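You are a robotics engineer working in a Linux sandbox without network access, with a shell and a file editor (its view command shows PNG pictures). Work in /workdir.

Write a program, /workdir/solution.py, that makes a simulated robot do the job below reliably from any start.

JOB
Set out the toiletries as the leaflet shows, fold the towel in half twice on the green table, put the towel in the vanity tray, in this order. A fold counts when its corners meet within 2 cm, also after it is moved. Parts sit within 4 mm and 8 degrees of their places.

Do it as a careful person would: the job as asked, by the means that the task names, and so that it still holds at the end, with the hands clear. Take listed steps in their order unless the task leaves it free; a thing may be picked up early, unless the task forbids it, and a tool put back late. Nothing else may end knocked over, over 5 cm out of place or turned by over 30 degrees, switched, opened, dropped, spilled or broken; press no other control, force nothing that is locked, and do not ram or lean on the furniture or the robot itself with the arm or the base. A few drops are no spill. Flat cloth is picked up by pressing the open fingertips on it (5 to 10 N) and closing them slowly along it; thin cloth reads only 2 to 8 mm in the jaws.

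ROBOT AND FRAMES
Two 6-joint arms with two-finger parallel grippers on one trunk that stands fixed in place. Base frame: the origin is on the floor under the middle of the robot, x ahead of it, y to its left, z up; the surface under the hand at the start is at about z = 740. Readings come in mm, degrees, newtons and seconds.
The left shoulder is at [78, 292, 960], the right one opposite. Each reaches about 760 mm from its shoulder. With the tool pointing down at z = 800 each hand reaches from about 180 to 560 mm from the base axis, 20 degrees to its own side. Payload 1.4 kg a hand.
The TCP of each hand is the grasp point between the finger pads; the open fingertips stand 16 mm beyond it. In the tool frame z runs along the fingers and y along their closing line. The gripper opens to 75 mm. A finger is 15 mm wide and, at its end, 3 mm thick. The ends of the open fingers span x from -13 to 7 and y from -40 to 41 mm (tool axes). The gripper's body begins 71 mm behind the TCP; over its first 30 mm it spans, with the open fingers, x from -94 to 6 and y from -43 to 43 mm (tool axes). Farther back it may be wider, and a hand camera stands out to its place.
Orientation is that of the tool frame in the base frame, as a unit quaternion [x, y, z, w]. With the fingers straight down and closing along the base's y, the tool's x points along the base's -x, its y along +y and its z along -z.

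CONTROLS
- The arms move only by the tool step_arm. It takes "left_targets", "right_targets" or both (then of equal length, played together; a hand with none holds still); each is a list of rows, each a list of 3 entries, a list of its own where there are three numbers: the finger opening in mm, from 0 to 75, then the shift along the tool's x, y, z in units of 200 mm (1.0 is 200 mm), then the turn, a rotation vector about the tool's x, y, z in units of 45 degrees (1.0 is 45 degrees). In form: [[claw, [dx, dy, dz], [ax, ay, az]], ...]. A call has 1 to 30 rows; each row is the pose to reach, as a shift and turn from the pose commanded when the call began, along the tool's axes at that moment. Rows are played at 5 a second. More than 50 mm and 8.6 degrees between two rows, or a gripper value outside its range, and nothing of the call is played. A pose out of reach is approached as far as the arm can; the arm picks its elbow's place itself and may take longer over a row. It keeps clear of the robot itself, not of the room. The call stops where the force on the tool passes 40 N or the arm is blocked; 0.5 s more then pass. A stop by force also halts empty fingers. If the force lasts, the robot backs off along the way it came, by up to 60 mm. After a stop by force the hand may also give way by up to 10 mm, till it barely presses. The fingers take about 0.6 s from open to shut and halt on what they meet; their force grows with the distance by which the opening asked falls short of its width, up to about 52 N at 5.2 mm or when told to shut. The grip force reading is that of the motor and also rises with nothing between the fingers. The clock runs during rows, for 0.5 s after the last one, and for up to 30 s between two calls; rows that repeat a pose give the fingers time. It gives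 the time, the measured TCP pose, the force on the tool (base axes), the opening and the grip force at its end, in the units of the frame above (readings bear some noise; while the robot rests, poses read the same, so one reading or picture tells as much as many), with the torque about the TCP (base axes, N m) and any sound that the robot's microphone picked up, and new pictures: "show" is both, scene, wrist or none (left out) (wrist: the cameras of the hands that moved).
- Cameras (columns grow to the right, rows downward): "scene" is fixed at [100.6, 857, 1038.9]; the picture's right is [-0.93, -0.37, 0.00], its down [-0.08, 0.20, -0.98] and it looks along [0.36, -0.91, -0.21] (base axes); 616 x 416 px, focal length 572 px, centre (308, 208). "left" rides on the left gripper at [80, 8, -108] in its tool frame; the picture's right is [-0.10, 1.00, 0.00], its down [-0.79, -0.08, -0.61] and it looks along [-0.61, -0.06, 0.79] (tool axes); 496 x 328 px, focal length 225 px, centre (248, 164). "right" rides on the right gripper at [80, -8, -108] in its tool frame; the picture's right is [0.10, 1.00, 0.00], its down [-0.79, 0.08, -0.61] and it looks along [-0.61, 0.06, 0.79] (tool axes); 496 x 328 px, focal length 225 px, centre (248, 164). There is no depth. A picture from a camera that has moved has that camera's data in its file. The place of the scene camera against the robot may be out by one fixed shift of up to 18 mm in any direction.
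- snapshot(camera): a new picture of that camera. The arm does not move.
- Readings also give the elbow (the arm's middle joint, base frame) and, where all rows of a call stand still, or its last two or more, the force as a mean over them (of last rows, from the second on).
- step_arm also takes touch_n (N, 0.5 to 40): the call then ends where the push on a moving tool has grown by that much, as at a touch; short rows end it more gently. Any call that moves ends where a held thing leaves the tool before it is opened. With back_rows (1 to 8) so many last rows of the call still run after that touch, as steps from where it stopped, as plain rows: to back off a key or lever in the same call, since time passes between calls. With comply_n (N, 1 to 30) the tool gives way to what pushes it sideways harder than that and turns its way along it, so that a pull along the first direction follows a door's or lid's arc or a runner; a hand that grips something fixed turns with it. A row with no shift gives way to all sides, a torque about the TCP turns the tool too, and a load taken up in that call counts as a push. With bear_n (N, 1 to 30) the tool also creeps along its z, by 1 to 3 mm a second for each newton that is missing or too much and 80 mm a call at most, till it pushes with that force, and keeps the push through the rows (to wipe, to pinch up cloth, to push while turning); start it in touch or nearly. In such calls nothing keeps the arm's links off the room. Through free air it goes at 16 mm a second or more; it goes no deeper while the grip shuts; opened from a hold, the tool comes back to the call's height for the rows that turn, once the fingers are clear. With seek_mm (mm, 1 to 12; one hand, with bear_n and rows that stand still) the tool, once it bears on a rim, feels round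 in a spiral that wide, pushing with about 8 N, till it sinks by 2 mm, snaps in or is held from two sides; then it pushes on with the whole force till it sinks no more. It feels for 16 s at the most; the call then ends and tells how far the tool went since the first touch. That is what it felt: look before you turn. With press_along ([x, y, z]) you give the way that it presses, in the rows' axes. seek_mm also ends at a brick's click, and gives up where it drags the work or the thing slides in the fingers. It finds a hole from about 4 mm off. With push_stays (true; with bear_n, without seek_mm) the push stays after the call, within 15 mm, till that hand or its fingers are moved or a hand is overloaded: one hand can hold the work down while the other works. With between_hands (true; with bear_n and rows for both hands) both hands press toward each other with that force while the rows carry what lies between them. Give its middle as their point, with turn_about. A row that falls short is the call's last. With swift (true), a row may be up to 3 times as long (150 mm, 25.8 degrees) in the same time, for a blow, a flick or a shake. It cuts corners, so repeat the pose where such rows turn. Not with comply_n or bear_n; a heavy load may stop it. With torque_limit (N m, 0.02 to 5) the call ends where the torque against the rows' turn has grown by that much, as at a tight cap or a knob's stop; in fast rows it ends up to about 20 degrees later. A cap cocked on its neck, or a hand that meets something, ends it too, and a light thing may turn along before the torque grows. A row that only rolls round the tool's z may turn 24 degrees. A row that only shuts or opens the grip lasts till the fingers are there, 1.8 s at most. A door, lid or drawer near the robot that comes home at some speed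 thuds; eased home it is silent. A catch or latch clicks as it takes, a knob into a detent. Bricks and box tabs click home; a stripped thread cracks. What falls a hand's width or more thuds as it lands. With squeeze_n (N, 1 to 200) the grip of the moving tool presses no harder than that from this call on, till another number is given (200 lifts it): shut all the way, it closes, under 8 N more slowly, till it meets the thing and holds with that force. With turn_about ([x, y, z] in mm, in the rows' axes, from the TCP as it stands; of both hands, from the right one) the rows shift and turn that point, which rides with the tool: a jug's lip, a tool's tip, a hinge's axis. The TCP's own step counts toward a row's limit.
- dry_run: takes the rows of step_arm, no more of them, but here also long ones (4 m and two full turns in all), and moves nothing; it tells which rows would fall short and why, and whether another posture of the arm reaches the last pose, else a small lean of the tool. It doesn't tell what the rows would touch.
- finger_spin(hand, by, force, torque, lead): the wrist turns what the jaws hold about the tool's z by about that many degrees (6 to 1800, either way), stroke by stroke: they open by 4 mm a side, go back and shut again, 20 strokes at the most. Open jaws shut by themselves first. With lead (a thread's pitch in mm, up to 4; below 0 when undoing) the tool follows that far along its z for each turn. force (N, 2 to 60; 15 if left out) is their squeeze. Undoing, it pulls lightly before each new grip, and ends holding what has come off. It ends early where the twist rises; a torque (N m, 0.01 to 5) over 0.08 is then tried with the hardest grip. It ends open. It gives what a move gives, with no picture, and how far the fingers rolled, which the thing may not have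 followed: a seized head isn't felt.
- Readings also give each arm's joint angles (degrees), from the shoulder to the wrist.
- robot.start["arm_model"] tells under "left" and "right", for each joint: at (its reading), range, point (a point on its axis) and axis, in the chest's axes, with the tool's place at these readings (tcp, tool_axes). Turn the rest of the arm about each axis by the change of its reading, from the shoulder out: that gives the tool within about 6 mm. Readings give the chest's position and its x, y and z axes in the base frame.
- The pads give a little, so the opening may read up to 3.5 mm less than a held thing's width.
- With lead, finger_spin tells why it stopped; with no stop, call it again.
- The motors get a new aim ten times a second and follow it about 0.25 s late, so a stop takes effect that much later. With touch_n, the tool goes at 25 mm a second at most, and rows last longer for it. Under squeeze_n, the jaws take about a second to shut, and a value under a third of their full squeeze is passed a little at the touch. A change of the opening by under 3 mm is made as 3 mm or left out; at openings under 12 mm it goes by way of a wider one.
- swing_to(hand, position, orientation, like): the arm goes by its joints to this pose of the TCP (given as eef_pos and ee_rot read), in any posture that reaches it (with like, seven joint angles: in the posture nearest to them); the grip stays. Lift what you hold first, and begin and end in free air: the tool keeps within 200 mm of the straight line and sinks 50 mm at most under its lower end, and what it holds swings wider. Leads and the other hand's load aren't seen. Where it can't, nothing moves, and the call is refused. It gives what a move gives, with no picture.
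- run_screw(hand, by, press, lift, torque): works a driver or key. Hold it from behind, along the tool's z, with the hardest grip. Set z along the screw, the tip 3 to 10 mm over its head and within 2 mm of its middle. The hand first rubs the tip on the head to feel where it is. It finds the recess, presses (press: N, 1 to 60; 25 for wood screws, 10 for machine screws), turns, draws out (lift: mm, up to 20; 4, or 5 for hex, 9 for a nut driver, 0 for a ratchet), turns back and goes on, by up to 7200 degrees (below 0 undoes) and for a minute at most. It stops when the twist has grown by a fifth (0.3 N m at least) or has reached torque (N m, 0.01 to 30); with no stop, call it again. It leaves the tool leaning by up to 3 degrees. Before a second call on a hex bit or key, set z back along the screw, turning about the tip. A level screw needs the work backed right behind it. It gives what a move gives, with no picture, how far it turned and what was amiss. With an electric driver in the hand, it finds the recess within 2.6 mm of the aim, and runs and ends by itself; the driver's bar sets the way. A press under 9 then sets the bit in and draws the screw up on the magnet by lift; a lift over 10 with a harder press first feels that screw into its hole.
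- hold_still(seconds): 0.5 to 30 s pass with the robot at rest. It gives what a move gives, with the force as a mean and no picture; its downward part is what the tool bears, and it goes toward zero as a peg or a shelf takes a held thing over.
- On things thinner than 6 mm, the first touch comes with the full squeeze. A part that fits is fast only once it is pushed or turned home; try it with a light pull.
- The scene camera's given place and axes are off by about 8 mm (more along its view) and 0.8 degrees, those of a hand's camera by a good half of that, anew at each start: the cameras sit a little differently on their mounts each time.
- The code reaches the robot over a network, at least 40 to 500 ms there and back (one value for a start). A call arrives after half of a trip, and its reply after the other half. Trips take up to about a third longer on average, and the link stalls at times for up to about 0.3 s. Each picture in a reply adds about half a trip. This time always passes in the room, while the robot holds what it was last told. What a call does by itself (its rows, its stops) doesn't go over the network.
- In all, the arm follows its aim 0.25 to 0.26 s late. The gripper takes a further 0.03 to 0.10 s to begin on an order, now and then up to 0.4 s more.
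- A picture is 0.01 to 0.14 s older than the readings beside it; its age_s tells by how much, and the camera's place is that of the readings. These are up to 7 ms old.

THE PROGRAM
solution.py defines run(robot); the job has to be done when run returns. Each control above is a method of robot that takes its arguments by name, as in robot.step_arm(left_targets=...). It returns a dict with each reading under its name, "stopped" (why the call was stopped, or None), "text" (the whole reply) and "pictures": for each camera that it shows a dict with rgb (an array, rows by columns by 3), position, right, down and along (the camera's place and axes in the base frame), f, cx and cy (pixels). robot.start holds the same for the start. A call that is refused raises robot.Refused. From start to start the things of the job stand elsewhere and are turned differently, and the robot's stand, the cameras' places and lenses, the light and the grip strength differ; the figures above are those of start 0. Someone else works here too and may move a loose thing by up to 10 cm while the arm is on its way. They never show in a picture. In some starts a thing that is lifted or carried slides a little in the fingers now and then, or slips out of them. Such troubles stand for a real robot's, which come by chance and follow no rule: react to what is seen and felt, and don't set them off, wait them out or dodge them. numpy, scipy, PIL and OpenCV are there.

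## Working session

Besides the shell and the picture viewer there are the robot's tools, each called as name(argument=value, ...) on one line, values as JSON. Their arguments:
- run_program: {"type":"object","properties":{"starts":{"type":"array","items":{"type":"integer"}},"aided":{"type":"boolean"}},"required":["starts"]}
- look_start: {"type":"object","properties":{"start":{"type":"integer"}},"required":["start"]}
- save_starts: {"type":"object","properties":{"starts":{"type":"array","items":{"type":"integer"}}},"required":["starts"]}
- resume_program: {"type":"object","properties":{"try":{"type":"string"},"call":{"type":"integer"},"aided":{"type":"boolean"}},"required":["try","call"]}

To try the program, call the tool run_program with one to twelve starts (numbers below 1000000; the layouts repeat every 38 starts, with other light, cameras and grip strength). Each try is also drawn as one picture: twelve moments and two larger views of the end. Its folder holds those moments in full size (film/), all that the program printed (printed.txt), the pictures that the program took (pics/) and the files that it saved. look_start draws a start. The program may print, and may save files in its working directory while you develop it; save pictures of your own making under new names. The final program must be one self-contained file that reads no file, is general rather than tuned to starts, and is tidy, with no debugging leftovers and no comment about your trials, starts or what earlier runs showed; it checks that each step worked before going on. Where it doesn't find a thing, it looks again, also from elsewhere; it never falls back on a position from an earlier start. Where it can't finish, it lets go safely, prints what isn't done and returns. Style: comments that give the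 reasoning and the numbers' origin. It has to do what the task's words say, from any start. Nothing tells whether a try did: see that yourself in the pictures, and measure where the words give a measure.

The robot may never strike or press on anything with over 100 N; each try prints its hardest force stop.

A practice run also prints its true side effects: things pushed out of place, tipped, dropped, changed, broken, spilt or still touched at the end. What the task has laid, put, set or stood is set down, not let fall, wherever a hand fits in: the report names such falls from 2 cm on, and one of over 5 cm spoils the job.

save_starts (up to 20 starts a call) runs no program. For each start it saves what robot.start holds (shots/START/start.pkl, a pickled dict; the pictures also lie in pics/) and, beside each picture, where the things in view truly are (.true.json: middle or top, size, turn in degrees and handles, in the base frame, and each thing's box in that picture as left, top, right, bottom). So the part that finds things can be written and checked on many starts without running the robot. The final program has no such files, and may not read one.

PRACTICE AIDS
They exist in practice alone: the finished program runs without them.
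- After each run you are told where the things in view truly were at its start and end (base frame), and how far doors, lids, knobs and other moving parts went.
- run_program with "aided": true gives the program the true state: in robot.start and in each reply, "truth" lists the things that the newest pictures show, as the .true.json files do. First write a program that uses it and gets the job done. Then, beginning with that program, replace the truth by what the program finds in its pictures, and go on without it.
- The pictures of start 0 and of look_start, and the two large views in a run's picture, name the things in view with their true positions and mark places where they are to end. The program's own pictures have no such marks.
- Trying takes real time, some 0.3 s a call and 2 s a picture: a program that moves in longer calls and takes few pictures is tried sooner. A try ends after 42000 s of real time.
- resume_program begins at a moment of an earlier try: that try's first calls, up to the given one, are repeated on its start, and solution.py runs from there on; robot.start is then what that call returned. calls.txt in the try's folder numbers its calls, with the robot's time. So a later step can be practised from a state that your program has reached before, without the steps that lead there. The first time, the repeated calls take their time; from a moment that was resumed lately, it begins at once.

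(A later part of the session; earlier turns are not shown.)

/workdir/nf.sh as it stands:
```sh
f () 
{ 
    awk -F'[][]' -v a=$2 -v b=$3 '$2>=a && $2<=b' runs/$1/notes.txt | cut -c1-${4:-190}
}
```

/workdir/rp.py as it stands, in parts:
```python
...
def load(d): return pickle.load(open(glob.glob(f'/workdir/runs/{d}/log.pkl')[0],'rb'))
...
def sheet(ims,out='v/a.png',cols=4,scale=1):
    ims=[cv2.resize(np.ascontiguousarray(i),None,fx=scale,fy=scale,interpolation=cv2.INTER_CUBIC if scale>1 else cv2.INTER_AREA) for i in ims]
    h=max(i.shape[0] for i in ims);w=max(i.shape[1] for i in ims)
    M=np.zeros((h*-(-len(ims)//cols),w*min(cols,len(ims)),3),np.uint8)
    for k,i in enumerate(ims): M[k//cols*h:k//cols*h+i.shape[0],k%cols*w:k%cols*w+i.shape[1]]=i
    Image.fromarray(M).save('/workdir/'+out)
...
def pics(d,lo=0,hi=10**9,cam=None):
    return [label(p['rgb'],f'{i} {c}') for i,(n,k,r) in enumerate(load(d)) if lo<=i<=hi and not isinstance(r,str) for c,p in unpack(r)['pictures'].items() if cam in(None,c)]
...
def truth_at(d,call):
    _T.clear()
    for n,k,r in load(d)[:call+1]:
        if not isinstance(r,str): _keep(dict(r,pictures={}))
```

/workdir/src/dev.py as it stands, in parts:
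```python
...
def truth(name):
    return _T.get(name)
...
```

run_program(starts=[1,2,3,4,8,12,14,19,21,23,29,34], aided=true)

```text
start 1: the program ran to its end; ended at 541 s after 356 calls; force stops 0; side effects: none; picture: runs/022_start1/film.png
truly, at the start (base frame, mm): lotion bottle middle [430.0, 69.0, 779.0], turned 90.0 degrees; mouthwash bottle middle [443.0, -75.0, 779.0], turned 164.0 degrees; bath gel bottle middle [449.0, -278.0, 779.0], turned 85.0 degrees; dental kit middle [400.0, -146.0, 785.0], turned -89.0 degrees; wrapped soap middle [544.0, -404.0, 750.0], turned -158.0 degrees; towel middle [536.0, 372.0, 762.0], its own corners [[544.0, 408.0, 743.0], [600.0, 292.0, 743.0], [539.0, 264.0, 770.0], [454.0, 470.0, 743.0]], 30% lying open; green table top [730.0, 170.0, 740.0], turned -90.0 degrees; vanity tray top [620.0, -91.0, 746.0], turned -90.0 degrees; vanity tray middle [620.0, -125.0, 752.0], turned -90.0 degrees
truly, at the end (base frame, mm): lotion bottle middle [731.0, -228.0, 787.0], turned 42.0 degrees; mouthwash bottle middle [680.0, -228.0, 787.0], turned -60.0 degrees; bath gel bottle middle [631.0, -228.0, 787.0], turned 83.0 degrees; dental kit middle [580.0, -228.0, 793.0], turned -94.0 degrees; wrapped soap middle [522.0, -229.0, 768.0], turned -159.0 degrees; towel middle [539.0, 372.0, 760.0], its own corners [[544.0, 408.0, 743.0], [613.0, 293.0, 743.0], [552.0, 267.0, 745.0], [454.0, 470.0, 743.0]], 30% lying open; green table top [730.0, 170.0, 740.0], turned -90.0 degrees; vanity tray top [620.0, -91.0, 746.0], turned -90.0 degrees

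start 2: the program ran to its end; ended at 188 s after 104 calls; force stops 0; side effects: none; picture: runs/022_start2/film.png
truly, at the start (base frame, mm): lotion bottle middle [329.0, -387.0, 779.0], turned 47.0 degrees; mouthwash bottle middle [305.0, 117.0, 779.0], turned 123.0 degrees; bath gel bottle middle [391.0, 57.0, 779.0], turned -28.0 degrees; dental kit middle [236.0, -207.0, 785.0], turned 74.0 degrees; wrapped soap middle [214.0, -274.0, 750.0], turned -172.0 degrees; towel middle [309.0, 242.0, 759.0], its own corners [[315.0, 272.0, 743.0], [362.0, 170.0, 744.0], [271.0, 117.0, 743.0], [235.0, 356.0, 743.0]], 32% lying open; green table top [530.0, 120.0, 740.0], turned -90.0 degrees; vanity tray top [420.0, -141.0, 746.0], turned -90.0 degrees; vanity tray middle [420.0, -175.0, 752.0], turned -90.0 degrees; leaflet middle [695.0, -27.0, 873.0], turned -86.0 degrees
truly, at the end (base frame, mm): lotion bottle middle [329.0, -387.0, 779.0], turned 47.0 degrees; mouthwash bottle middle [305.0, 117.0, 779.0], turned 123.0 degrees; bath gel bottle middle [391.0, 57.0, 779.0], turned -28.0 degrees; dental kit middle [236.0, -207.0, 785.0], turned 74.0 degrees; towel middle [309.0, 242.0, 759.0], its own corners [[315.0, 272.0, 743.0], [362.0, 170.0, 744.0], [271.0, 117.0, 743.0], [235.0, 356.0, 743.0]], 32% lying open; green table top [530.0, 120.0, 740.0], turned -90.0 degrees; vanity tray top [420.0, -141.0, 746.0], turned -90.0 degrees; vanity tray middle [420.0, -175.0, 752.0], turned -90.0 degrees
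 File "solution.py", line 1636, in run
    X = Toiletries(room, views)
  File "solution.py", line 1124, in __init__
    self.search(item)
    ~~~~~~~~~~~^^^^^^
  File "solution.py", line 1148, in search
    raise Failure("the %s was not found" % item.name)
<run_path>.Failure: the soap was not found

start 3: the program ran to its end; ended at 407 s after 304 calls; force stops 0; side effects: none; picture: runs/022_start3/film.png
truly, at the start (base frame, mm): lotion bottle middle [403.0, 119.0, 779.0], turned -58.0 degrees; mouthwash bottle middle [442.0, -349.0, 779.0], turned -98.0 degrees; bath gel bottle middle [524.0, 89.0, 779.0], turned -15.0 degrees; dental kit middle [383.0, -205.0, 785.0], turned 98.0 degrees; wrapped soap middle [372.0, -386.0, 750.0], turned 74.0 degrees; towel middle [537.0, 314.0, 761.0], its own corners [[525.0, 342.0, 743.0], [629.0, 270.0, 743.0], [586.0, 215.0, 754.0], [420.0, 358.0, 743.0]], 29% lying open; green table top [680.0, 120.0, 740.0], turned -90.0 degrees; vanity tray top [570.0, -141.0, 746.0], turned -90.0 degrees; vanity tray middle [570.0, -175.0, 752.0], turned -90.0 degrees
truly, at the end (base frame, mm): lotion bottle middle [681.0, -278.0, 787.0], turned -108.0 degrees; mouthwash bottle middle [629.0, -278.0, 787.0], turned -95.0 degrees; bath gel bottle middle [581.0, -279.0, 787.0], turned -55.0 degrees; dental kit middle [529.0, -279.0, 793.0], turned 90.0 degrees; wrapped soap middle [469.0, -278.0, 768.0], turned 91.0 degrees; towel middle [537.0, 314.0, 761.0], its own corners [[525.0, 342.0, 743.0], [629.0, 270.0, 743.0], [586.0, 215.0, 754.0], [420.0, 358.0, 743.0]], 29% lying open; green table top [680.0, 120.0, 740.0], turned -90.0 degrees; vanity tray top [570.0, -141.0, 746.0], turned -90.0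 degrees; vanity tray middle [570.0, -175.0, 752.0], turned -90.0 degrees

start 4: the program ran to its end; ended at 284 s after 172 calls; force stops 0; side effects: none; picture: runs/022_start4/film.png
truly, at the start (base frame, mm): lotion bottle middle [428.0, -17.0, 779.0], turned 111.0 degrees; mouthwash bottle middle [376.0, -220.0, 779.0], turned -85.0 degrees; bath gel bottle middle [363.0, -148.0, 779.0], turned -58.0 degrees; dental kit middle [375.0, 35.0, 785.0], turned 71.0 degrees; wrapped soap middle [450.0, -449.0, 750.0], turned -15.0 degrees; towel middle [557.0, 177.0, 761.0], its own corners [[560.0, 204.0, 742.0], [613.0, 96.0, 744.0], [534.0, 76.0, 773.0], [476.0, 278.0, 743.0]], 28% lying open; green table top [680.0, 70.0, 740.0], turned -90.0 degrees; vanity tray top [570.0, -191.0, 746.0], turned -90.0 degrees; vanity tray middle [570.0, -225.0, 752.0], turned -90.0 degrees
truly, at the end (base frame, mm): lotion bottle middle [431.0, 10.0, 755.0], turned 173.0 degrees; mouthwash bottle middle [376.0, -220.0, 779.0], turned -85.0 degrees; bath gel bottle middle [363.0, -148.0, 779.0], turned -58.0 degrees; dental kit middle [375.0, 35.0, 785.0], turned 71.0 degrees; wrapped soap middle [450.0, -449.0, 750.0], turned -15.0 degrees; towel middle [557.0, 177.0, 761.0], its own corners [[560.0, 204.0, 742.0], [613.0, 96.0, 744.0], [534.0, 76.0, 773.0], [476.0, 278.0, 743.0]], 28% lying open; green table top [680.0, 70.0, 740.0], turned -90.0 degrees; vanity tray top [570.0, -191.0, 746.0], turned -90.0 degrees; vanity tray middle [570.0, -225.0, 752.0], turned -90.0 degrees
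le "solution.py", line 1385, in bring
    arm, grasp, goal, axes = self.plan(item)
                             ~~~~~~~~~^^^^^^
  File "solution.py", line 1250, in plan
    raise Failure("the %s cannot be brought to its well" % item.name)
<run_path>.Failure: the lotion cannot be brought to its well

start 8: the program ran to its end; ended at 344 s after 191 calls; force stops 0; side effects: none; picture: runs/022_start8/film.png
truly, at the start (base frame, mm): lotion bottle middle [355.0, 163.0, 779.0], turned -175.0 degrees; mouthwash bottle middle [454.0, -271.0, 779.0], turned 134.0 degrees; bath gel bottle middle [281.0, 43.0, 779.0], turned -135.0 degrees; dental kit middle [293.0, 140.0, 785.0], turned -155.0 degrees; wrapped soap middle [267.0, -69.0, 750.0], turned -138.0 degrees; towel middle [401.0, 327.0, 762.0], its own corners [[397.0, 363.0, 743.0], [496.0, 282.0, 743.0], [444.0, 231.0, 761.0], [295.0, 384.0, 743.0]], 29% lying open; green table top [580.0, 220.0, 740.0], turned -90.0 degrees; vanity tray top [470.0, -41.0, 746.0], turned -90.0 degrees; vanity tray middle [470.0, -75.0, 752.0], turned -90.0 degrees
truly, at the end (base frame, mm): lotion bottle middle [338.0, 139.0, 755.0], turned 136.0 degrees; mouthwash bottle middle [454.0, -271.0, 779.0], turned 134.0 degrees; bath gel bottle middle [281.0, 43.0, 779.0], turned -135.0 degrees; dental kit middle [293.0, 140.0, 785.0], turned -155.0 degrees; wrapped soap middle [267.0, -69.0, 750.0], turned -138.0 degrees; towel middle [401.0, 327.0, 762.0], its own corners [[397.0, 363.0, 743.0], [496.0, 282.0, 743.0], [444.0, 231.0, 761.0], [295.0, 384.0, 743.0]], 29% lying open; green table top [580.0, 220.0, 740.0], turned -90.0 degrees; vanity tray top [470.0, -41.0, 746.0], turned -90.0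 degrees; vanity tray middle [470.0, -75.0, 752.0], turned -90.0 degrees
le "solution.py", line 1385, in bring
    arm, grasp, goal, axes = self.plan(item)
                             ~~~~~~~~~^^^^^^
  File "solution.py", line 1250, in plan
    raise Failure("the %s cannot be brought to its well" % item.name)
<run_path>.Failure: the lotion cannot be brought to its well

start 12: the program ran to its end; ended at 533 s after 277 calls; force stops 0; side effects: none; picture: runs/022_start12/film.png
truly, at the start (base frame, mm): lotion bottle middle [290.0, 30.0, 779.0], turned -125.0 degrees; mouthwash bottle middle [487.0, 19.0, 779.0], turned 154.0 degrees; bath gel bottle middle [298.0, -378.0, 779.0], turned -109.0 degrees; dental kit middle [380.0, -458.0, 785.0], turned -127.0 degrees; wrapped soap middle [368.0, -540.0, 750.0], turned -67.0 degrees; towel middle [415.0, 198.0, 761.0], its own corners [[430.0, 236.0, 743.0], [464.0, 119.0, 744.0], [377.0, 79.0, 743.0], [354.0, 315.0, 743.0]], 31% lying open; green table top [580.0, 20.0, 740.0], turned -90.0 degrees; vanity tray top [470.0, -241.0, 746.0], turned -90.0 degrees; vanity tray middle [470.0, -275.0, 752.0], turned -90.0 degrees
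truly, at the end (base frame, mm): lotion bottle middle [268.0, 10.0, 755.0], turned -31.0 degrees; mouthwash bottle middle [487.0, 19.0, 779.0], turned 154.0 degrees; bath gel bottle middle [298.0, -378.0, 779.0], turned -109.0 degrees; dental kit middle [380.0, -458.0, 785.0], turned -127.0 degrees; wrapped soap middle [368.0, -540.0, 750.0], turned -67.0 degrees; towel middle [415.0, 198.0, 761.0], its own corners [[430.0, 236.0, 743.0], [464.0, 119.0, 744.0], [377.0, 79.0, 743.0], [354.0, 315.0, 743.0]], 31% lying open; green table top [580.0, 20.0, 740.0], turned -90.0 degrees; vanity tray top [470.0, -241.0, 746.0], turned -90.0 degrees; vanity tray middle [470.0, -275.0, 752.0], turned -90.0 degrees
    held = self.pick_up(arm, item, grasp, views)
  File "solution.py", line 1639, in clumsy
    held = pick(arm, item, grasp, views)
  File "solution.py", line 1267, in pick_up
    raise Failure("the %s is no longer where it was" % item.name)
<run_path>.Failure: the lotion is no longer where it was

start 14: the program ran to its end; ended at 302 s after 188 calls; force stops 0; side effects: van gel on the floor; picture: runs/022_start14/film.png
truly, at the start (base frame, mm): lotion bottle middle [405.0, 69.0, 779.0], turned -114.0 degrees; mouthwash bottle middle [339.0, -371.0, 779.0], turned -129.0 degrees; bath gel bottle middle [312.0, -265.0, 779.0], turned 114.0 degrees; dental kit middle [335.0, -155.0, 785.0], turned -96.0 degrees; wrapped soap middle [453.0, -19.0, 750.0], turned 155.0 degrees; towel middle [496.0, 232.0, 763.0], its own corners [[497.0, 270.0, 743.0], [568.0, 167.0, 744.0], [500.0, 126.0, 768.0], [399.0, 317.0, 743.0]], 28% lying open; green table top [630.0, 70.0, 740.0], turned -90.0 degrees; vanity tray top [520.0, -191.0,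 746.0], turned -90.0 degrees; vanity tray middle [520.0, -225.0, 752.0], turned -90.0 degrees
truly, at the end (base frame, mm): lotion bottle middle [629.0, -329.0, 787.0], turned -161.0 degrees; mouthwash bottle middle [579.0, -328.0, 787.0], turned -96.0 degrees; dental kit middle [335.0, -155.0, 785.0], turned -96.0 degrees; wrapped soap middle [453.0, -19.0, 750.0], turned 155.0 degrees; towel middle [496.0, 232.0, 763.0], its own corners [[497.0, 270.0, 743.0], [568.0, 167.0, 744.0], [500.0, 126.0, 768.0], [399.0, 317.0, 743.0]], 28% lying open; green table top [630.0, 70.0, 740.0], turned -90.0 degrees; vanity tray top [520.0, -191.0, 746.0], turned -90.0 degrees; vanity tray middle [520.0, -225.0, 752.0], turned -90.0 degrees
em in self.items if item not in astray[1:]])  #dbg
  File "solution.py", line 1162, in take_stock
    self.search(item, views)
    ~~~~~~~~~~~^^^^^^^^^^^^^
  File "solution.py", line 1148, in search
    raise Failure("the %s was not found" % item.name)
<run_path>.Failure: the bath gel was not found

start 19: the program ran to its end; ended at 634 s after 441 calls; force stops 0; side effects: none; picture: runs/022_start19/film.png
truly, at the start (base frame, mm): lotion bottle middle [235.0, 246.0, 779.0], turned -159.0 degrees; mouthwash bottle middle [397.0, 119.0, 779.0], turned -100.0 degrees; bath gel bottle middle [389.0, 295.0, 779.0], turned -135.0 degrees; dental kit middle [433.0, 67.0, 785.0], turned -46.0 degrees; wrapped soap middle [536.0, -25.0, 750.0], turned -45.0 degrees; towel middle [313.0, 524.0, 761.0], its own corners [[291.0, 548.0, 743.0], [411.0, 520.0, 744.0], [382.0, 442.0, 765.0], [192.0, 518.0, 743.0]], 29% lying open; green table top [467.0, 495.0, 740.0], turned -45.0 degrees; vanity tray top [573.0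, 233.0, 746.0], turned -45.0 degrees
truly, at the end (base frame, mm): lotion bottle middle [749.0, 214.0, 787.0], turned -117.0 degrees; mouthwash bottle middle [713.0, 179.0, 787.0], turned -70.0 degrees; bath gel bottle middle [678.0, 142.0, 787.0], turned -129.0 degrees; dental kit middle [641.0, 107.0, 793.0], turned -45.0 degrees; wrapped soap middle [601.0, 65.0, 768.0], turned -12.0 degrees; towel middle [321.0, 522.0, 758.0], its own corners [[300.0, 546.0, 743.0], [432.0, 520.0, 744.0], [386.0, 431.0, 748.0], [191.0, 517.0, 743.0]], 31% lying open; green table top [467.0, 495.0, 740.0], turned -45.0 degrees; vanity tray top [574.0, 233.0, 746.0], turned -45.0 degrees; leaflet middle [669.0, 507.0, 873.0], turned -48.0 degrees

start 21: the program ran to its end; ended at 387 s after 315 calls; force stops 0; side effects: none; picture: runs/022_start21/film.png
truly, at the start (base frame, mm): lotion bottle middle [396.0, -180.0, 779.0], turned -53.0 degrees; mouthwash bottle middle [417.0, 122.0, 779.0], turned -24.0 degrees; bath gel bottle middle [454.0, 18.0, 779.0], turned 48.0 degrees; dental kit middle [509.0, -386.0, 785.0], turned -48.0 degrees; wrapped soap middle [368.0, -276.0, 750.0], turned -147.0 degrees; towel middle [524.0, 220.0, 762.0], its own corners [[530.0, 251.0, 743.0], [578.0, 137.0, 744.0], [502.0, 116.0, 774.0], [445.0, 323.0, 743.0]], 28% lying open; green table top [680.0, 120.0, 740.0], turned -90.0 degrees; vanity tray top [570.0, -141.0, 746.0], turned -90.0 degrees; vanity tray middle [570.0, -175.0, 752.0], turned -90.0 degrees
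truly, at the end (base frame, mm): lotion bottle middle [680.0, -278.0, 787.0], turned -69.0 degrees; mouthwash bottle middle [629.0, -279.0, 787.0], turned -77.0 degrees; bath gel bottle middle [579.0, -279.0, 787.0], turned 15.0 degrees; dental kit middle [529.0, -278.0, 793.0], turned -88.0 degrees; wrapped soap middle [471.0, -279.0, 768.0], turned -149.0 degrees; towel middle [524.0, 220.0, 762.0], its own corners [[530.0, 251.0, 743.0], [578.0, 137.0, 744.0], [502.0, 116.0, 774.0], [445.0, 323.0, 743.0]], 28% lying open; green table top [680.0, 120.0, 740.0], turned -90.0 degrees; vanity tray top [570.0, -141.0, 746.0], turned -90.0 degrees; vanity tray middle [570.0, -175.0, 752.0], turned -90.0 degrees

start 23: the program ran to its end; ended at 608 s after 395 calls; force stops 0; side effects: none; picture: runs/022_start23/film.png
truly, at the start (base frame, mm): lotion bottle middle [308.0, 37.0, 779.0], turned 128.0 degrees; mouthwash bottle middle [266.0, -391.0, 779.0], turned 173.0 degrees; bath gel bottle middle [288.0, -279.0, 779.0], turned 34.0 degrees; dental kit middle [292.0, -184.0, 785.0], turned 89.0 degrees; wrapped soap middle [342.0, -373.0, 750.0], turned -21.0 degrees; towel middle [373.0, 190.0, 763.0], its own corners [[360.0, 222.0, 743.0], [464.0, 166.0, 744.0], [421.0, 100.0, 769.0], [254.0, 226.0, 743.0]], 28% lying open; green table top [580.0, 120.0, 740.0], turned -90.0 degrees; vanity tray top [470.0, -141.0, 746.0], turned -90.0 degrees; vanity tray middle [470.0, -175.0, 752.0], turned -90.0 degrees
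truly, at the end (base frame, mm): lotion bottle middle [579.0, -279.0, 787.0], turned 75.0 degrees; mouthwash bottle middle [530.0, -278.0, 787.0], turned -119.0 degrees; bath gel bottle middle [481.0, -279.0, 787.0], turned 22.0 degrees; dental kit middle [430.0, -277.0, 793.0], turned 90.0 degrees; wrapped soap middle [372.0, -278.0, 768.0], turned 11.0 degrees; towel middle [373.0, 190.0, 763.0], its own corners [[360.0, 222.0, 743.0], [464.0, 166.0, 744.0], [421.0, 100.0, 769.0], [254.0, 226.0, 743.0]], 28% lying open; green table top [580.0, 120.0, 740.0], turned -90.0 degrees; vanity tray top [470.0, -141.0, 746.0], turned -90.0 degrees; vanity tray middle [470.0, -175.0, 752.0], turned -90.0 degrees

start 29: the program ran to its end; ended at 402 s after 243 calls; force stops 0; side effects: none; picture: runs/022_start29/film.png
truly, at the start (base frame, mm): lotion bottle middle [370.0, 47.0, 779.0], turned 150.0 degrees; mouthwash bottle middle [390.0, -257.0, 779.0], turned 131.0 degrees; bath gel bottle middle [385.0, -203.0, 779.0], turned 78.0 degrees; dental kit middle [461.0, -386.0, 785.0], turned -49.0 degrees; wrapped soap middle [557.0, -380.0, 750.0], turned -123.0 degrees; towel middle [537.0, 222.0, 762.0], its own corners [[537.0, 257.0, 743.0], [613.0, 154.0, 743.0], [539.0, 118.0, 769.0], [440.0, 296.0, 743.0]], 29% lying open; green table top [680.0, 120.0, 740.0], turned -90.0 degrees; vanity tray top [570.0, -141.0, 746.0], turned -90.0 degrees; vanity tray middle [570.0, -175.0, 752.0], turned -90.0 degrees
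truly, at the end (base frame, mm): lotion bottle middle [682.0, -279.0, 787.0], turned 97.0 degrees; mouthwash bottle middle [417.0, -236.0, 755.0], turned 180.0 degrees; bath gel bottle middle [380.0, -200.0, 779.0], turned 77.0 degrees; dental kit middle [461.0, -386.0, 785.0], turned -49.0 degrees; wrapped soap middle [557.0, -380.0, 750.0], turned -123.0 degrees; towel middle [537.0, 222.0, 762.0], its own corners [[537.0, 257.0, 743.0], [613.0, 154.0, 743.0], [539.0, 118.0, 769.0], [440.0, 296.0, 743.0]], 29% lying open; green table top [680.0, 120.0, 740.0], turned -90.0 degrees; vanity tray top [571.0, -141.0, 746.0], turned -90.0 degrees; vanity tray middle [571.0, -175.0, 752.0], turned -90.0 degrees
"solution.py", line 1385, in bring
    arm, grasp, goal, axes = self.plan(item)
                             ~~~~~~~~~^^^^^^
  File "solution.py", line 1250, in plan
    raise Failure("the %s cannot be brought to its well" % item.name)
<run_path>.Failure: the mouthwash cannot be brought to its well

start 34: the program ran to its end; ended at 420 s after 283 calls; force stops 0; side effects: none; picture: runs/022_start34/film.png
truly, at the start (base frame, mm): lotion bottle middle [498.0, 31.0, 779.0], turned -170.0 degrees; mouthwash bottle middle [346.0, 171.0, 779.0], turned -61.0 degrees; bath gel bottle middle [416.0, 131.0, 779.0], turned 146.0 degrees; dental kit middle [448.0, 84.0, 785.0], turned 20.0 degrees; wrapped soap middle [630.0, -22.0, 750.0], turned -7.0 degrees; towel middle [227.0, 544.0, 760.0], its own corners [[207.0, 569.0, 743.0], [317.0, 527.0, 743.0], [287.0, 434.0, 745.0], [108.0, 564.0, 743.0]], 31% lying open; green table top [431.0, 530.0, 740.0], turned -45.0 degrees; vanity tray top [538.0, 268.0, 746.0], turned -45.0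 degrees; vanity tray middle [562.0, 244.0, 752.0], turned -45.0 degrees; leaflet middle [693.0, 540.0, 873.0], turned -50.0 degrees
truly, at the end (base frame, mm): lotion bottle middle [713.0, 248.0, 787.0], turned 157.0 degrees; mouthwash bottle middle [679.0, 214.0, 787.0], turned -11.0 degrees; bath gel bottle middle [434.0, 124.0, 755.0], turned -112.0 degrees; dental kit middle [448.0, 84.0, 785.0], turned 20.0 degrees; wrapped soap middle [630.0, -22.0, 750.0], turned -7.0 degrees; towel middle [227.0, 544.0, 760.0], its own corners [[207.0, 569.0, 743.0], [317.0, 527.0, 743.0], [287.0, 434.0, 745.0], [108.0, 564.0, 743.0]], 31% lying open; green table top [431.0, 530.0, 740.0], turned -45.0 degrees; vanity tray top [538.0, 268.0, 746.0], turned -45.0 degrees; vanity tray middle [562.0, 244.0, 752.0], turned -45.0 degrees
 "solution.py", line 1385, in bring
    arm, grasp, goal, axes = self.plan(item)
                             ~~~~~~~~~^^^^^^
  File "solution.py", line 1250, in plan
    raise Failure("the %s cannot be brought to its well" % item.name)
<run_path>.Failure: the bath gel cannot be brought to its well
```

```bash
cd /workdir && for s in 1 3 19 21 23; do echo == $s; grep -E "plan|TROUBLE|STOPPED" runs/022_start$s/notes.txt | cut -c1-130 ; done; echo; grep -E "soap" runs/022_start2/notes.txt | cut -c1-150; grep -E "soap" runs/021_start2/notes.txt | cut -c1-150 | head -6;  grep -E "lotion" runs/022_start12/notes.txt | cut -c1-150 | head -24
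```

```text
== 1
[60] plan lotion right pitch 55.00 yaws 48.45 0.00 cost 33.76 direct 
[90] plan mouthwash right pitch 40.00 yaws 79.49 0.00 cost 31.78 direct 
[106] TROUBLE dropped on purpose
[120] plan mouthwash left pitch -50.00 yaws 147.66 90.00 cost 118.96 [-102.9  306.3  740. ] 
[146] plan mouthwash right pitch 55.00 yaws 53.96 0.00 cost 33.36 direct 
[176] plan bath gel right pitch 30.00 yaws 2.37 0.00 cost 19.43 direct 
[207] plan dental kit right pitch 20.00 yaws 17.83 15.00 cost 13.65 direct 
[305] plan soap right pitch 15.00 yaws 0.03 0.00 cost 12.98 direct 
== 3
[58] plan lotion right pitch 45.00 yaws 50.01 0.00 cost 28.21 direct 
[87] plan mouthwash right pitch 35.00 yaws -3.38 0.00 cost 21.28 direct 
[116] plan bath gel right pitch 40.00 yaws 40.44 0.00 cost 25.70 direct 
[147] plan dental kit right pitch 15.00 yaws 7.61 0.00 cost 9.22 direct 
[163] TROUBLE dropped on purpose
[177] plan dental kit right pitch 90.00 yaws -82.26 0.00 cost 115.20 [-152.1  125.7  751. ] [-0.82  0.57 -0.  ]
[200] plan dental kit right pitch 60.00 yaws 52.47 0.00 cost 64.16 direct 
[254] plan soap right pitch 15.00 yaws -16.88 0.00 cost 9.01 direct 
== 19
[81] plan lotion left pitch 60.00 yaws -76.88 -45.00 cost 118.48 direct 
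[92] STOPPED stopped in row 5 (left hand): the held thing left the tool; the commanded pose is now the measured one
[96] TROUBLE stopped in row 5 (left hand): the held thing left the tool; the commanded pose is now the measured one
[110] plan lotion left pitch -85.00 yaws 8.41 -180.00 cost 152.07 [-13.4 229.5 755. ] [-0.21  0.98  0.  ]
[132] plan lotion left pitch 60.00 yaws 144.39 -45.00 cost 93.60 direct 
[144] STOPPED stopped in row 6 (left hand): the held thing left the tool; the commanded pose is now the measured one
[148] TROUBLE stopped in row 6 (left hand): the held thing left the tool; the commanded pose is now the measured one
[162] plan lotion left pitch -85.00 yaws -177.31 -180.00 cost 160.00 [-12.8 229.1 755. ] [-0.23  0.97  0.  ]
[186] plan lotion left pitch 60.00 yaws -176.95 -45.00 cost 93.68 direct 
[218] plan mouthwash left pitch 55.00 yaws -30.55 -45.00 cost 42.71 direct 
[249] plan bath gel left pitch 55.00 yaws -6.40 -45.00 cost 33.58 direct 
[281] plan dental kit left pitch 50.00 yaws -1.03 -45.00 cost 33.71 direct 
[297] TROUBLE dropped on purpose
[311] plan dental kit left pitch 95.00 yaws -69.02 0.00 cost 142.69 [-150.3  232.   751. ] [ 0.29 -0.96  0.  ]
[335] plan dental kit left pitch 60.00 yaws -158.50 0.00 cost 96.79 [  7.7 262.4 740. ] 
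[358] plan dental kit left pitch 50.00 yaws -1.13 -45.00 cost 32.31 direct 
[387] plan soap left pitch 45.00 yaws -32.71 -45.00 cost 28.11 direct 
== 21
[63] plan lotion right pitch 45.00 yaws 16.10 0.00 cost 27.02 direct 
[94] plan mouthwash right pitch 30.00 yaws 46.82 0.00 cost 19.51 direct 
[110] TROUBLE dropped on purpose
[127] plan mouthwash right pitch 30.00 yaws 52.95 0.00 cost 19.53 direct 
[159] plan bath gel right pitch 20.00 yaws 32.90 0.00 cost 12.78 direct 
[187] plan dental kit right pitch 10.00 yaws 26.87 -15.00 cost 10.36 direct 
[277] plan soap right pitch 15.00 yaws 0.88 0.00 cost 9.02 direct 
== 23
[63] plan lotion right pitch 20.00 yaws 54.09 0.00 cost 12.91 direct 
[93] plan mouthwash right pitch 10.00 yaws -67.26 0.00 cost 11.53 direct 
[125] plan bath gel right pitch 0.00 yaws 12.56 0.00 cost 0.12 direct 
[154] plan dental kit right pitch 0.00 yaws 13.48 15.00 cost 0.65 direct 
[170] TROUBLE dropped on purpose
[184] plan dental kit right pitch -95.00 yaws -7.92 -180.00 cost 124.76 [-46.7  15.3 757. ] [-0.74 -0.67  0.  ]
[208] plan dental kit right pitch -45.00 yaws 37.81 90.00 cost 75.17 [-80. -15. 746.] 
[229] TROUBLE the dental kit is not where it was put
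[243] plan dental kit right pitch -45.00 yaws 140.84 90.00 cost 86.53 [-80. -15. 746.] 
[264] TROUBLE the dental kit is not where it was put
[278] plan dental kit left pitch -50.00 yaws 105.18 -90.00 cost 122.93 [-38.4 570.1 740. ] 
[290] TROUBLE the dental kit is not between the fingers
[304] plan dental kit left pitch -55.00 yaws 106.29 -90.00 cost 125.99 [-38.4 570.1 740. ] 
[326] plan dental kit left pitch 60.00 yaws 48.38 -45.00 cost 43.24 direct 
[353] plan soap right pitch 15.00 yaws -32.18 0.00 cost 9.69 direct 

[58] find soap 0.39 [0.51 0.68] [ 204.1 -280.1  741.2] [ 0.06 -0.01  1.  ] [0.38 0.27]
[90] find soap 0.30 [0.43 0.57] [ 201.4 -283.5  734.2] [-0.06  0.01  1.  ] [0.29]
[97] find soap 0.30 [0.43 0.57] [ 201.4 -283.5  734.2] [-0.06  0.01  1.  ] [0.29]
[104] find soap 0.30 [0.43 0.57] [ 201.4 -283.5  734.2] [-0.06  0.01  1.  ] [0.29]
[104] find soap 0.30 [0.43 0.57] [ 201.4 -283.5  734.2] [-0.06  0.01  1.  ] [0.29]
<run_path>.Failure: the soap was not found
[58] find soap 0.40 [0.51 0.69] [ 203.8 -279.2  741.1] [ 0.05 -0.02  1.  ] [0.39 0.35 0.22]
[79] find soap 0.15 [0.22 0.58] [ 295.2 -271.2  761.3] [-0.06  0.01  1.  ] [0.14 0.1 ]
[88] find soap 0.39 [0.5  0.69] [ 204.  -276.4  740.8] [-0.07  0.05  1.  ] [0.38]
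[95] find soap 0.39 [0.5  0.69] [ 204.  -276.4  740.8] [-0.07  0.05  1.  ] [0.38]
[102] find soap 0.39 [0.5  0.69] [ 204.  -276.4  740.8] [-0.07  0.05  1.  ] [0.38 0.24]
[102] find soap 0.39 [0.5  0.69] [ 204.  -276.4  740.8] [-0.07  0.05  1.  ] [0.38 0.24]
[55] find lotion 0.55 [0.57 0.96] [299.7  33.7 733. ] [ 0.   -0.01  1.  ] [0.55]
[55] rest lotion 0.50 [0.51 0.96] [300.5  34.3 739.7] off truth [-0.5  2.  -0.3  0.   0. ]
[76] plan lotion right pitch 25.00 yaws 66.75 -15.00 cost 16.39 direct 
[80] rest lotion 0.45 [0.49 0.89] [300.1  36.1 740.3] off truth [-0.9  3.8  0.3  0.   0. ]
[86] gripped lotion 0.54 28.80 30.00 hand off [-0.95 -0.74  0.96] item [-0.37 -0.31  0.54]
[99] at well lotion 0.09 [0.31 0.  ] [-6.41 -0.64 -0.2 ] truth [-312.6  388.6  -32.    -0.   -90. ]
[108] find lotion 0.27 [0.35 0.71] [294.6  29.8 721. ] [-0.18  0.16  0.97] [0.29]
[108] find lotion 0.55 [0.57 0.94] [297.3  47.5 756.4] [-0.52 -0.85 -0.  ] [0.55 0.48 0.48 0.44 0.43 0.39 0.31]
[108] rest lotion 0.55 [0.57 0.94] [297.3  47.2 755.3] off truth [-1.9  1.6  0.3  0.  90. ]
[108] plan lotion right pitch -40.00 yaws -85.42 75.00 cost 105.48 [-80. -15. 746.] 
[113] rest lotion 0.28 [0.31 0.86] [307.4  69.2 755.4] off truth [ 9.8 22.7  0.4  0.  90. ]
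[116] TROUBLE the lotion is no longer where it was
[124] at well lotion 0.10 [0.32 0.  ] [-6.32  2.19 -0.44] truth [-312.6  388.6  -32.    -0.   -90. ]
[131] find lotion 0.28 [0.35 0.71] [290.2  34.1 721.5] [-0.14  0.12  0.98] [0.32 0.28]
[131] find lotion 0.56 [0.58 0.94] [296.3  48.5 759.3] [-0.51 -0.86 -0.02] [0.56 0.55 0.53 0.45 0.42 0.42 0.31]
[131] rest lotion 0.53 [0.56 0.94] [297.4  47.1 755.4] off truth [-1.9  1.5  0.4  0.  90. ]
[131] plan lotion right pitch -40.00 yaws -76.36 75.00 cost 105.43 [-80. -15. 746.] 
[136] rest lotion 0.27 [0.3  0.83] [309.8  70.8 754.7] off truth [11.1 24.9 -0.3  0.  90. ]
[139] TROUBLE the lotion is no longer where it was
[147] at well lotion 0.09 [0.31 0.  ] [-5.78  0.33 -0.33] truth [-312.6  388.6  -32.    -0.   -90. ]
[154] find lotion 0.56 [0.58 0.94] [295.8  47.9 758.1] [-0.51 -0.86 -0.01] [0.55 0.53 0.52 0.44 0.43 0.39 0.36]
[154] rest lotion 0.53 [0.56 0.94] [294.   48.5 755.4] off truth [-4.   2.2  0.4  0.  90. ]
[154] plan lotion right pitch -40.00 yaws 170.34 75.00 cost 103.35 [-80. -15. 746.] 
[159] rest lotion 0.27 [0.31 0.83] [310.3  70.5 754.9] off truth [11.2 24.8 -0.1  0.  90. ]
```

```bash
cd /workdir && python3 - <<'E'
from rp import *
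ims=[]
for s in (4,8,29,34):
    ims+=pics(f'022_start{s}',100)[-1:]
ims+=pics('022_start2',60,104)[:8]
sheet(ims,cols=4,scale=.62)
E
```

```text
(no output)
```

View /workdir/v/a.png

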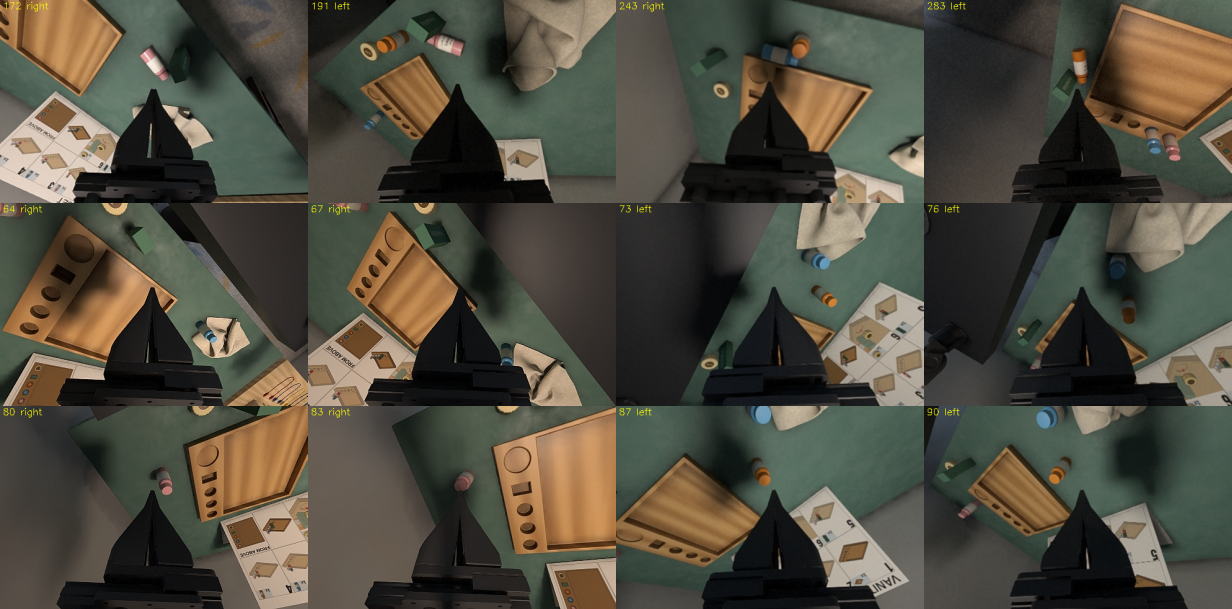

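```bash
cd /workdir && source nf.sh; f 022_start21 187 277 150 | grep -v -E "mouth " | awk '/nudge/{n=$0;next} /lower/{l=$0;next} /try/{print n} /in hand|at well/{print l} {print}' | head -44; f 022_start23 208 229 150; f 022_start19 81 96 150; python3 - <<'E'
from rp import *
ims=pics('022_start12',110,114)+pics('022_start23',210,229)+pics('022_start19',83,91)+pics('022_start21',203,207)
sheet(ims,cols=4,scale=.62)
E
```

```text
[187] at well bath gel 0.44 [0.48 0.89] [ 0.77 -0.23  0.19] truth [-1.  0.  0. -0. -0.]
[187] plan dental kit right pitch 10.00 yaws 26.87 -15.00 cost 10.36 direct 
[192] rest dental kit 0.49 [0.53 0.89] [ 512.7 -393.9  739.8] off truth [-0.1 -1.  -0.2  0.2  0. ]
[196]   near score 0.57
[198] gripped dental kit 0.56 37.20 38.54 hand off [-0.71 -0.39  1.98] item [-0.12  0.13  0.65]

[202] in hand [0.48 0.48 0.47 0.43 0.44 0.37 0.42] [-0.32 -1.28 -0.01] [ 0.92 -0.27] 

[205] in hand [0.51 0.51 0.51 0.49 0.4  0.37 0.46] [-1.09  0.43  0.15] [ 0.59 -0.37] 
[205]   off truth [  0.5  -2.    0.5 -13.3   1. ]
[207]     nudge [-0.34 -0.28  4.08]
[207]   try [1. 0.] J3 68
[210]     lower [ 1.21 -0.11 15.02]
[213] in hand [0.47 0.48 0.47 0.45 0.47 0.38 0.52] [ 1.19  0.02 -0.64] [-0.37  0.26] 
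[213]   off truth [  1.9  -1.7   0.1 -12.7   1. ]
[215]     nudge [-0.59  0.18  4.67]
[215]   try [0.5 0. ] J3 67
[218]     lower [ 2.31  0.58 14.38]
[221] in hand [0.48 0.48 0.48 0.47 0.47 0.38 0.51] [ 0.06 -0.22 -0.21] [0.03 0.11] 
[221]   off truth [  2.2  -2.3   0.4 -11.8   1. ]
[227]     nudge [ 1.48 -0.22  3.16]
[227]   try [0.5 0. ] J3 68
[230]     lower [ 3.34 -0.15 14.21]
[233] in hand [0.5  0.5  0.5  0.46 0.48 0.37 0.52] [ 0.1  -0.02 -0.36] [0.41 0.48] 
[233]   off truth [  2.7  -2.1  -0.1 -10.3   1. ]
[236]     nudge [ 0.53 -0.13  3.68]
[236]   try [0.5 0. ] J3 69
[239]     lower [ 3.17 -0.08 13.32]
[242] in hand [0.53 0.52 0.51 0.48 0.5  0.39 0.52] [ 0.98 -0.36 -0.25] [-0.62  0.61] 
[242]   off truth [ 2.8 -1.5 -1.2 -8.8  2. ]
[247]     nudge [-0.37 -0.12  2.6 ]
[247]   try [0.5 0. ] J3 68
[250]     lower [ 2.61  0.45 13.22]
[253] in hand [0.55 0.55 0.53 0.48 0.47 0.37 0.54] [ 0.79  0.27 -0.09] [-0.47 -0.29] 
[253]   off truth [ 3.7 -1.9 -0.6 -7.   2. ]
[259]     nudge [-1.33  0.19  2.36]
[259]   try [0.5 0. ] J3 67
[263]     lower [ 3.72 -0.47 12.4 ]
[266] in hand [0.6  0.6  0.43 0.42 0.5  0.23 0.58] [-4.72  1.22  0.84] [ 2.65 -0.4 ] 
[266]   off truth [ 2.8 -1.1 -0.7 -2.3  3. ]
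[269]     nudge [0.12 0.06 4.07]
[269]   try [0.5 0. ] J3 72
[272]     lower [ 0.24  0.06 -1.74]
[208] rest dental kit 0.63 [0.68 0.89] [ 421.7 -155.6  757. ] off truth [-1.5 -0.7 -0.   0.2 90. ]
[208] plan dental kit right pitch -45.00 yaws 37.81 90.00 cost 75.17 [-80. -15. 746.] 
[212] rest dental kit 0.45 [0.5  0.83] [ 426.3 -153.6  756.7] off truth [ 2.9  1.6 -0.3 -0.3 90. ]
[216]   near score 0.47
[218] gripped dental kit 0.52 33.40 34.00 hand off [0.74 0.23 0.32] item [-0.34 -0.58 -0.39]
[221] in hand [0.3  0.31 0.33 0.34 0.34 0.37 0.33] [-0.59  1.41 -0.48] [0.1  0.99] 
[223]     lower [-0.98  0.15  2.52]
[224]     lower [-0.1   0.27 -3.06]
[229] rest dental kit 0.18 [0.24 0.66] [ 390.4 -173.6  746. ] off truth [-2.9 14.2 34.  -0.7 90. ]
[229] TROUBLE the dental kit is not where it was put
[81] find lotion 0.52 [0.55 0.94] [239.3 246.1 745.4] [0.01 0.   1.  ] [0.53]
[81] rest lotion 0.46 [0.48 0.94] [240.6 244.7 740.3] off truth [-4.4 -0.1  0.3  0.   0. ]
[81] plan lotion left pitch 60.00 yaws -76.88 -45.00 cost 118.48 direct 
[85] rest lotion 0.46 [0.5  0.89] [243.4 246.9 740.4] off truth [-1.6  2.   0.4  0.   0. ]
[89]   near score 0.54
[91] gripped lotion 0.55 28.90 30.00 hand off [ 1.8  -2.18  1.6 ] item [ 0.11 -0.11 -0.09]
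[92]    >> step_arm stopped in row 5 (left hand): the held thing left the tool; the commanded pose is now the measured one
[92] STOPPED stopped in row 5 (left hand): the held thing left the tool; the commanded pose is now the measured one
[96] TROUBLE stopped in row 5 (left hand): the held thing left the tool; the commanded pose is now the measured one
```

View /workdir/v/a.png

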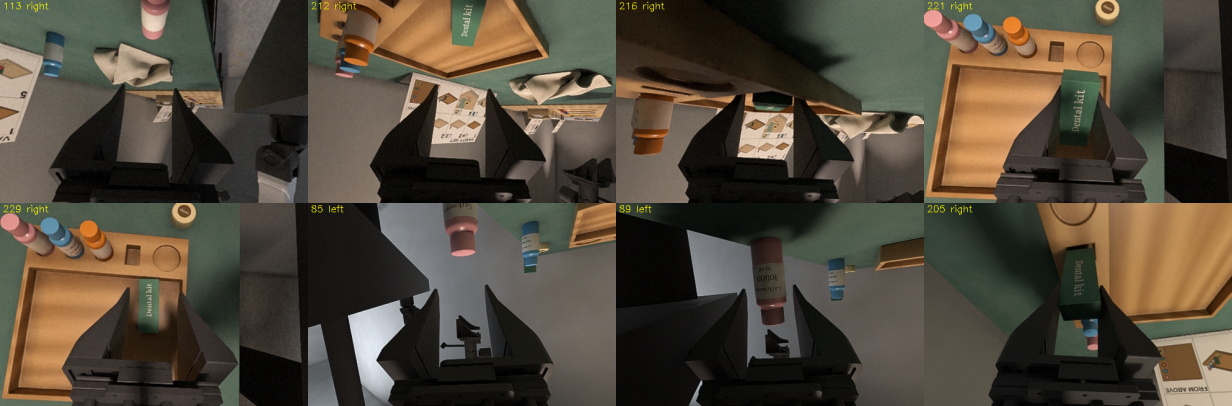

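```bash
cd /workdir && python3 - <<'E'
from rp import *
for c in (208,216,221,229,256,264):
    truth_at('022_start23',c); t=truth('dental kit'); print(c,t['centre'],t['yaw'],t['tilt'],t['foot_top_z'])
for d,c,a in (('021_start14',100,'right'),('022_start19',92,'left'),('022_start19',144,'left')):
    L=load(d); print(d,[ (np.array(L[i][2][a+'_eef_pos']),L[i][2][a+'_finger_gap']) for i in (c-1,c)])
E
source nf.sh;  f 022_start23 243 264 150
```

```text
208 [393.0, -189.0, 757.0] 133.0 90 [746.0, 768.0]
216 [393.0, -189.0, 757.0] 133.0 90 [746.0, 768.0]
221 [391.0, -171.0, 844.0] 179.0 47 [805.0, 883.0]
229 [396.0, -191.0, 757.0] -176.0 90 [746.0, 768.0]
256 [391.0, -176.0, 836.0] 180.0 40 [793.0, 878.0]
264 [390.0, -200.0, 766.0] -179.0 78 [746.0, 787.0]
021_start14 [(array([ 335.5, -371.1,  798.1]), 28.9), (array([ 335. , -370.7,  850.4]), 17.0)]
022_start19 [(array([235.5, 248.1, 795.7]), 28.9), (array([236. , 247.4, 892.9]), 0.0)]
022_start19 [(array([421.7, 401.5, 769.9]), 29.1), (array([419.8, 402.5, 873.6]), 12.8)]
[243] find dental kit 0.28 [0.31 0.86] [ 400.1 -180.9  736.4] [-0.37 -0.04  0.93] [0.4  0.36 0.33 0.32 0.28]
[243] find dental kit 0.64 [0.68 0.92] [ 388.5 -144.9  758.7] [ 0.05 -1.    0.04] [0.63 0.62 0.6  0.59 0.55 0.5  0.48]
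[243] rest dental kit 0.61 [0.66 0.87] [ 388.9 -144.1  757.3] off truth [-1.5 -1.3  0.3 -0.3 90. ]
[243] plan dental kit right pitch -45.00 yaws 140.84 90.00 cost 86.53 [-80. -15. 746.] 
[247] rest dental kit 0.31 [0.34 0.86] [ 389.5 -134.8  757. ] off truth [-1.   8.  -0.  -0.3 90. ]
[251]   near score 0.44
[253] gripped dental kit 0.49 33.40 34.00 hand off [ 1.54 -0.46  1.18] item [ 0.19 -7.3  -1.18]
[256] in hand [0.29 0.3  0.28 0.19 0.29 0.24 0.29] [ 1.12  2.21 -1.17] [-0.6  -0.21] 
[258]     lower [-1.99 -0.58  0.8 ]
[259]     lower [-0.95 -0.35 -2.17]
[264] rest dental kit 0.23 [0.3  0.67] [ 386.6 -167.   746.1] off truth [-0.8 29.7 25.1 -1.7 78. ]
[264] TROUBLE the dental kit is not where it was put
```

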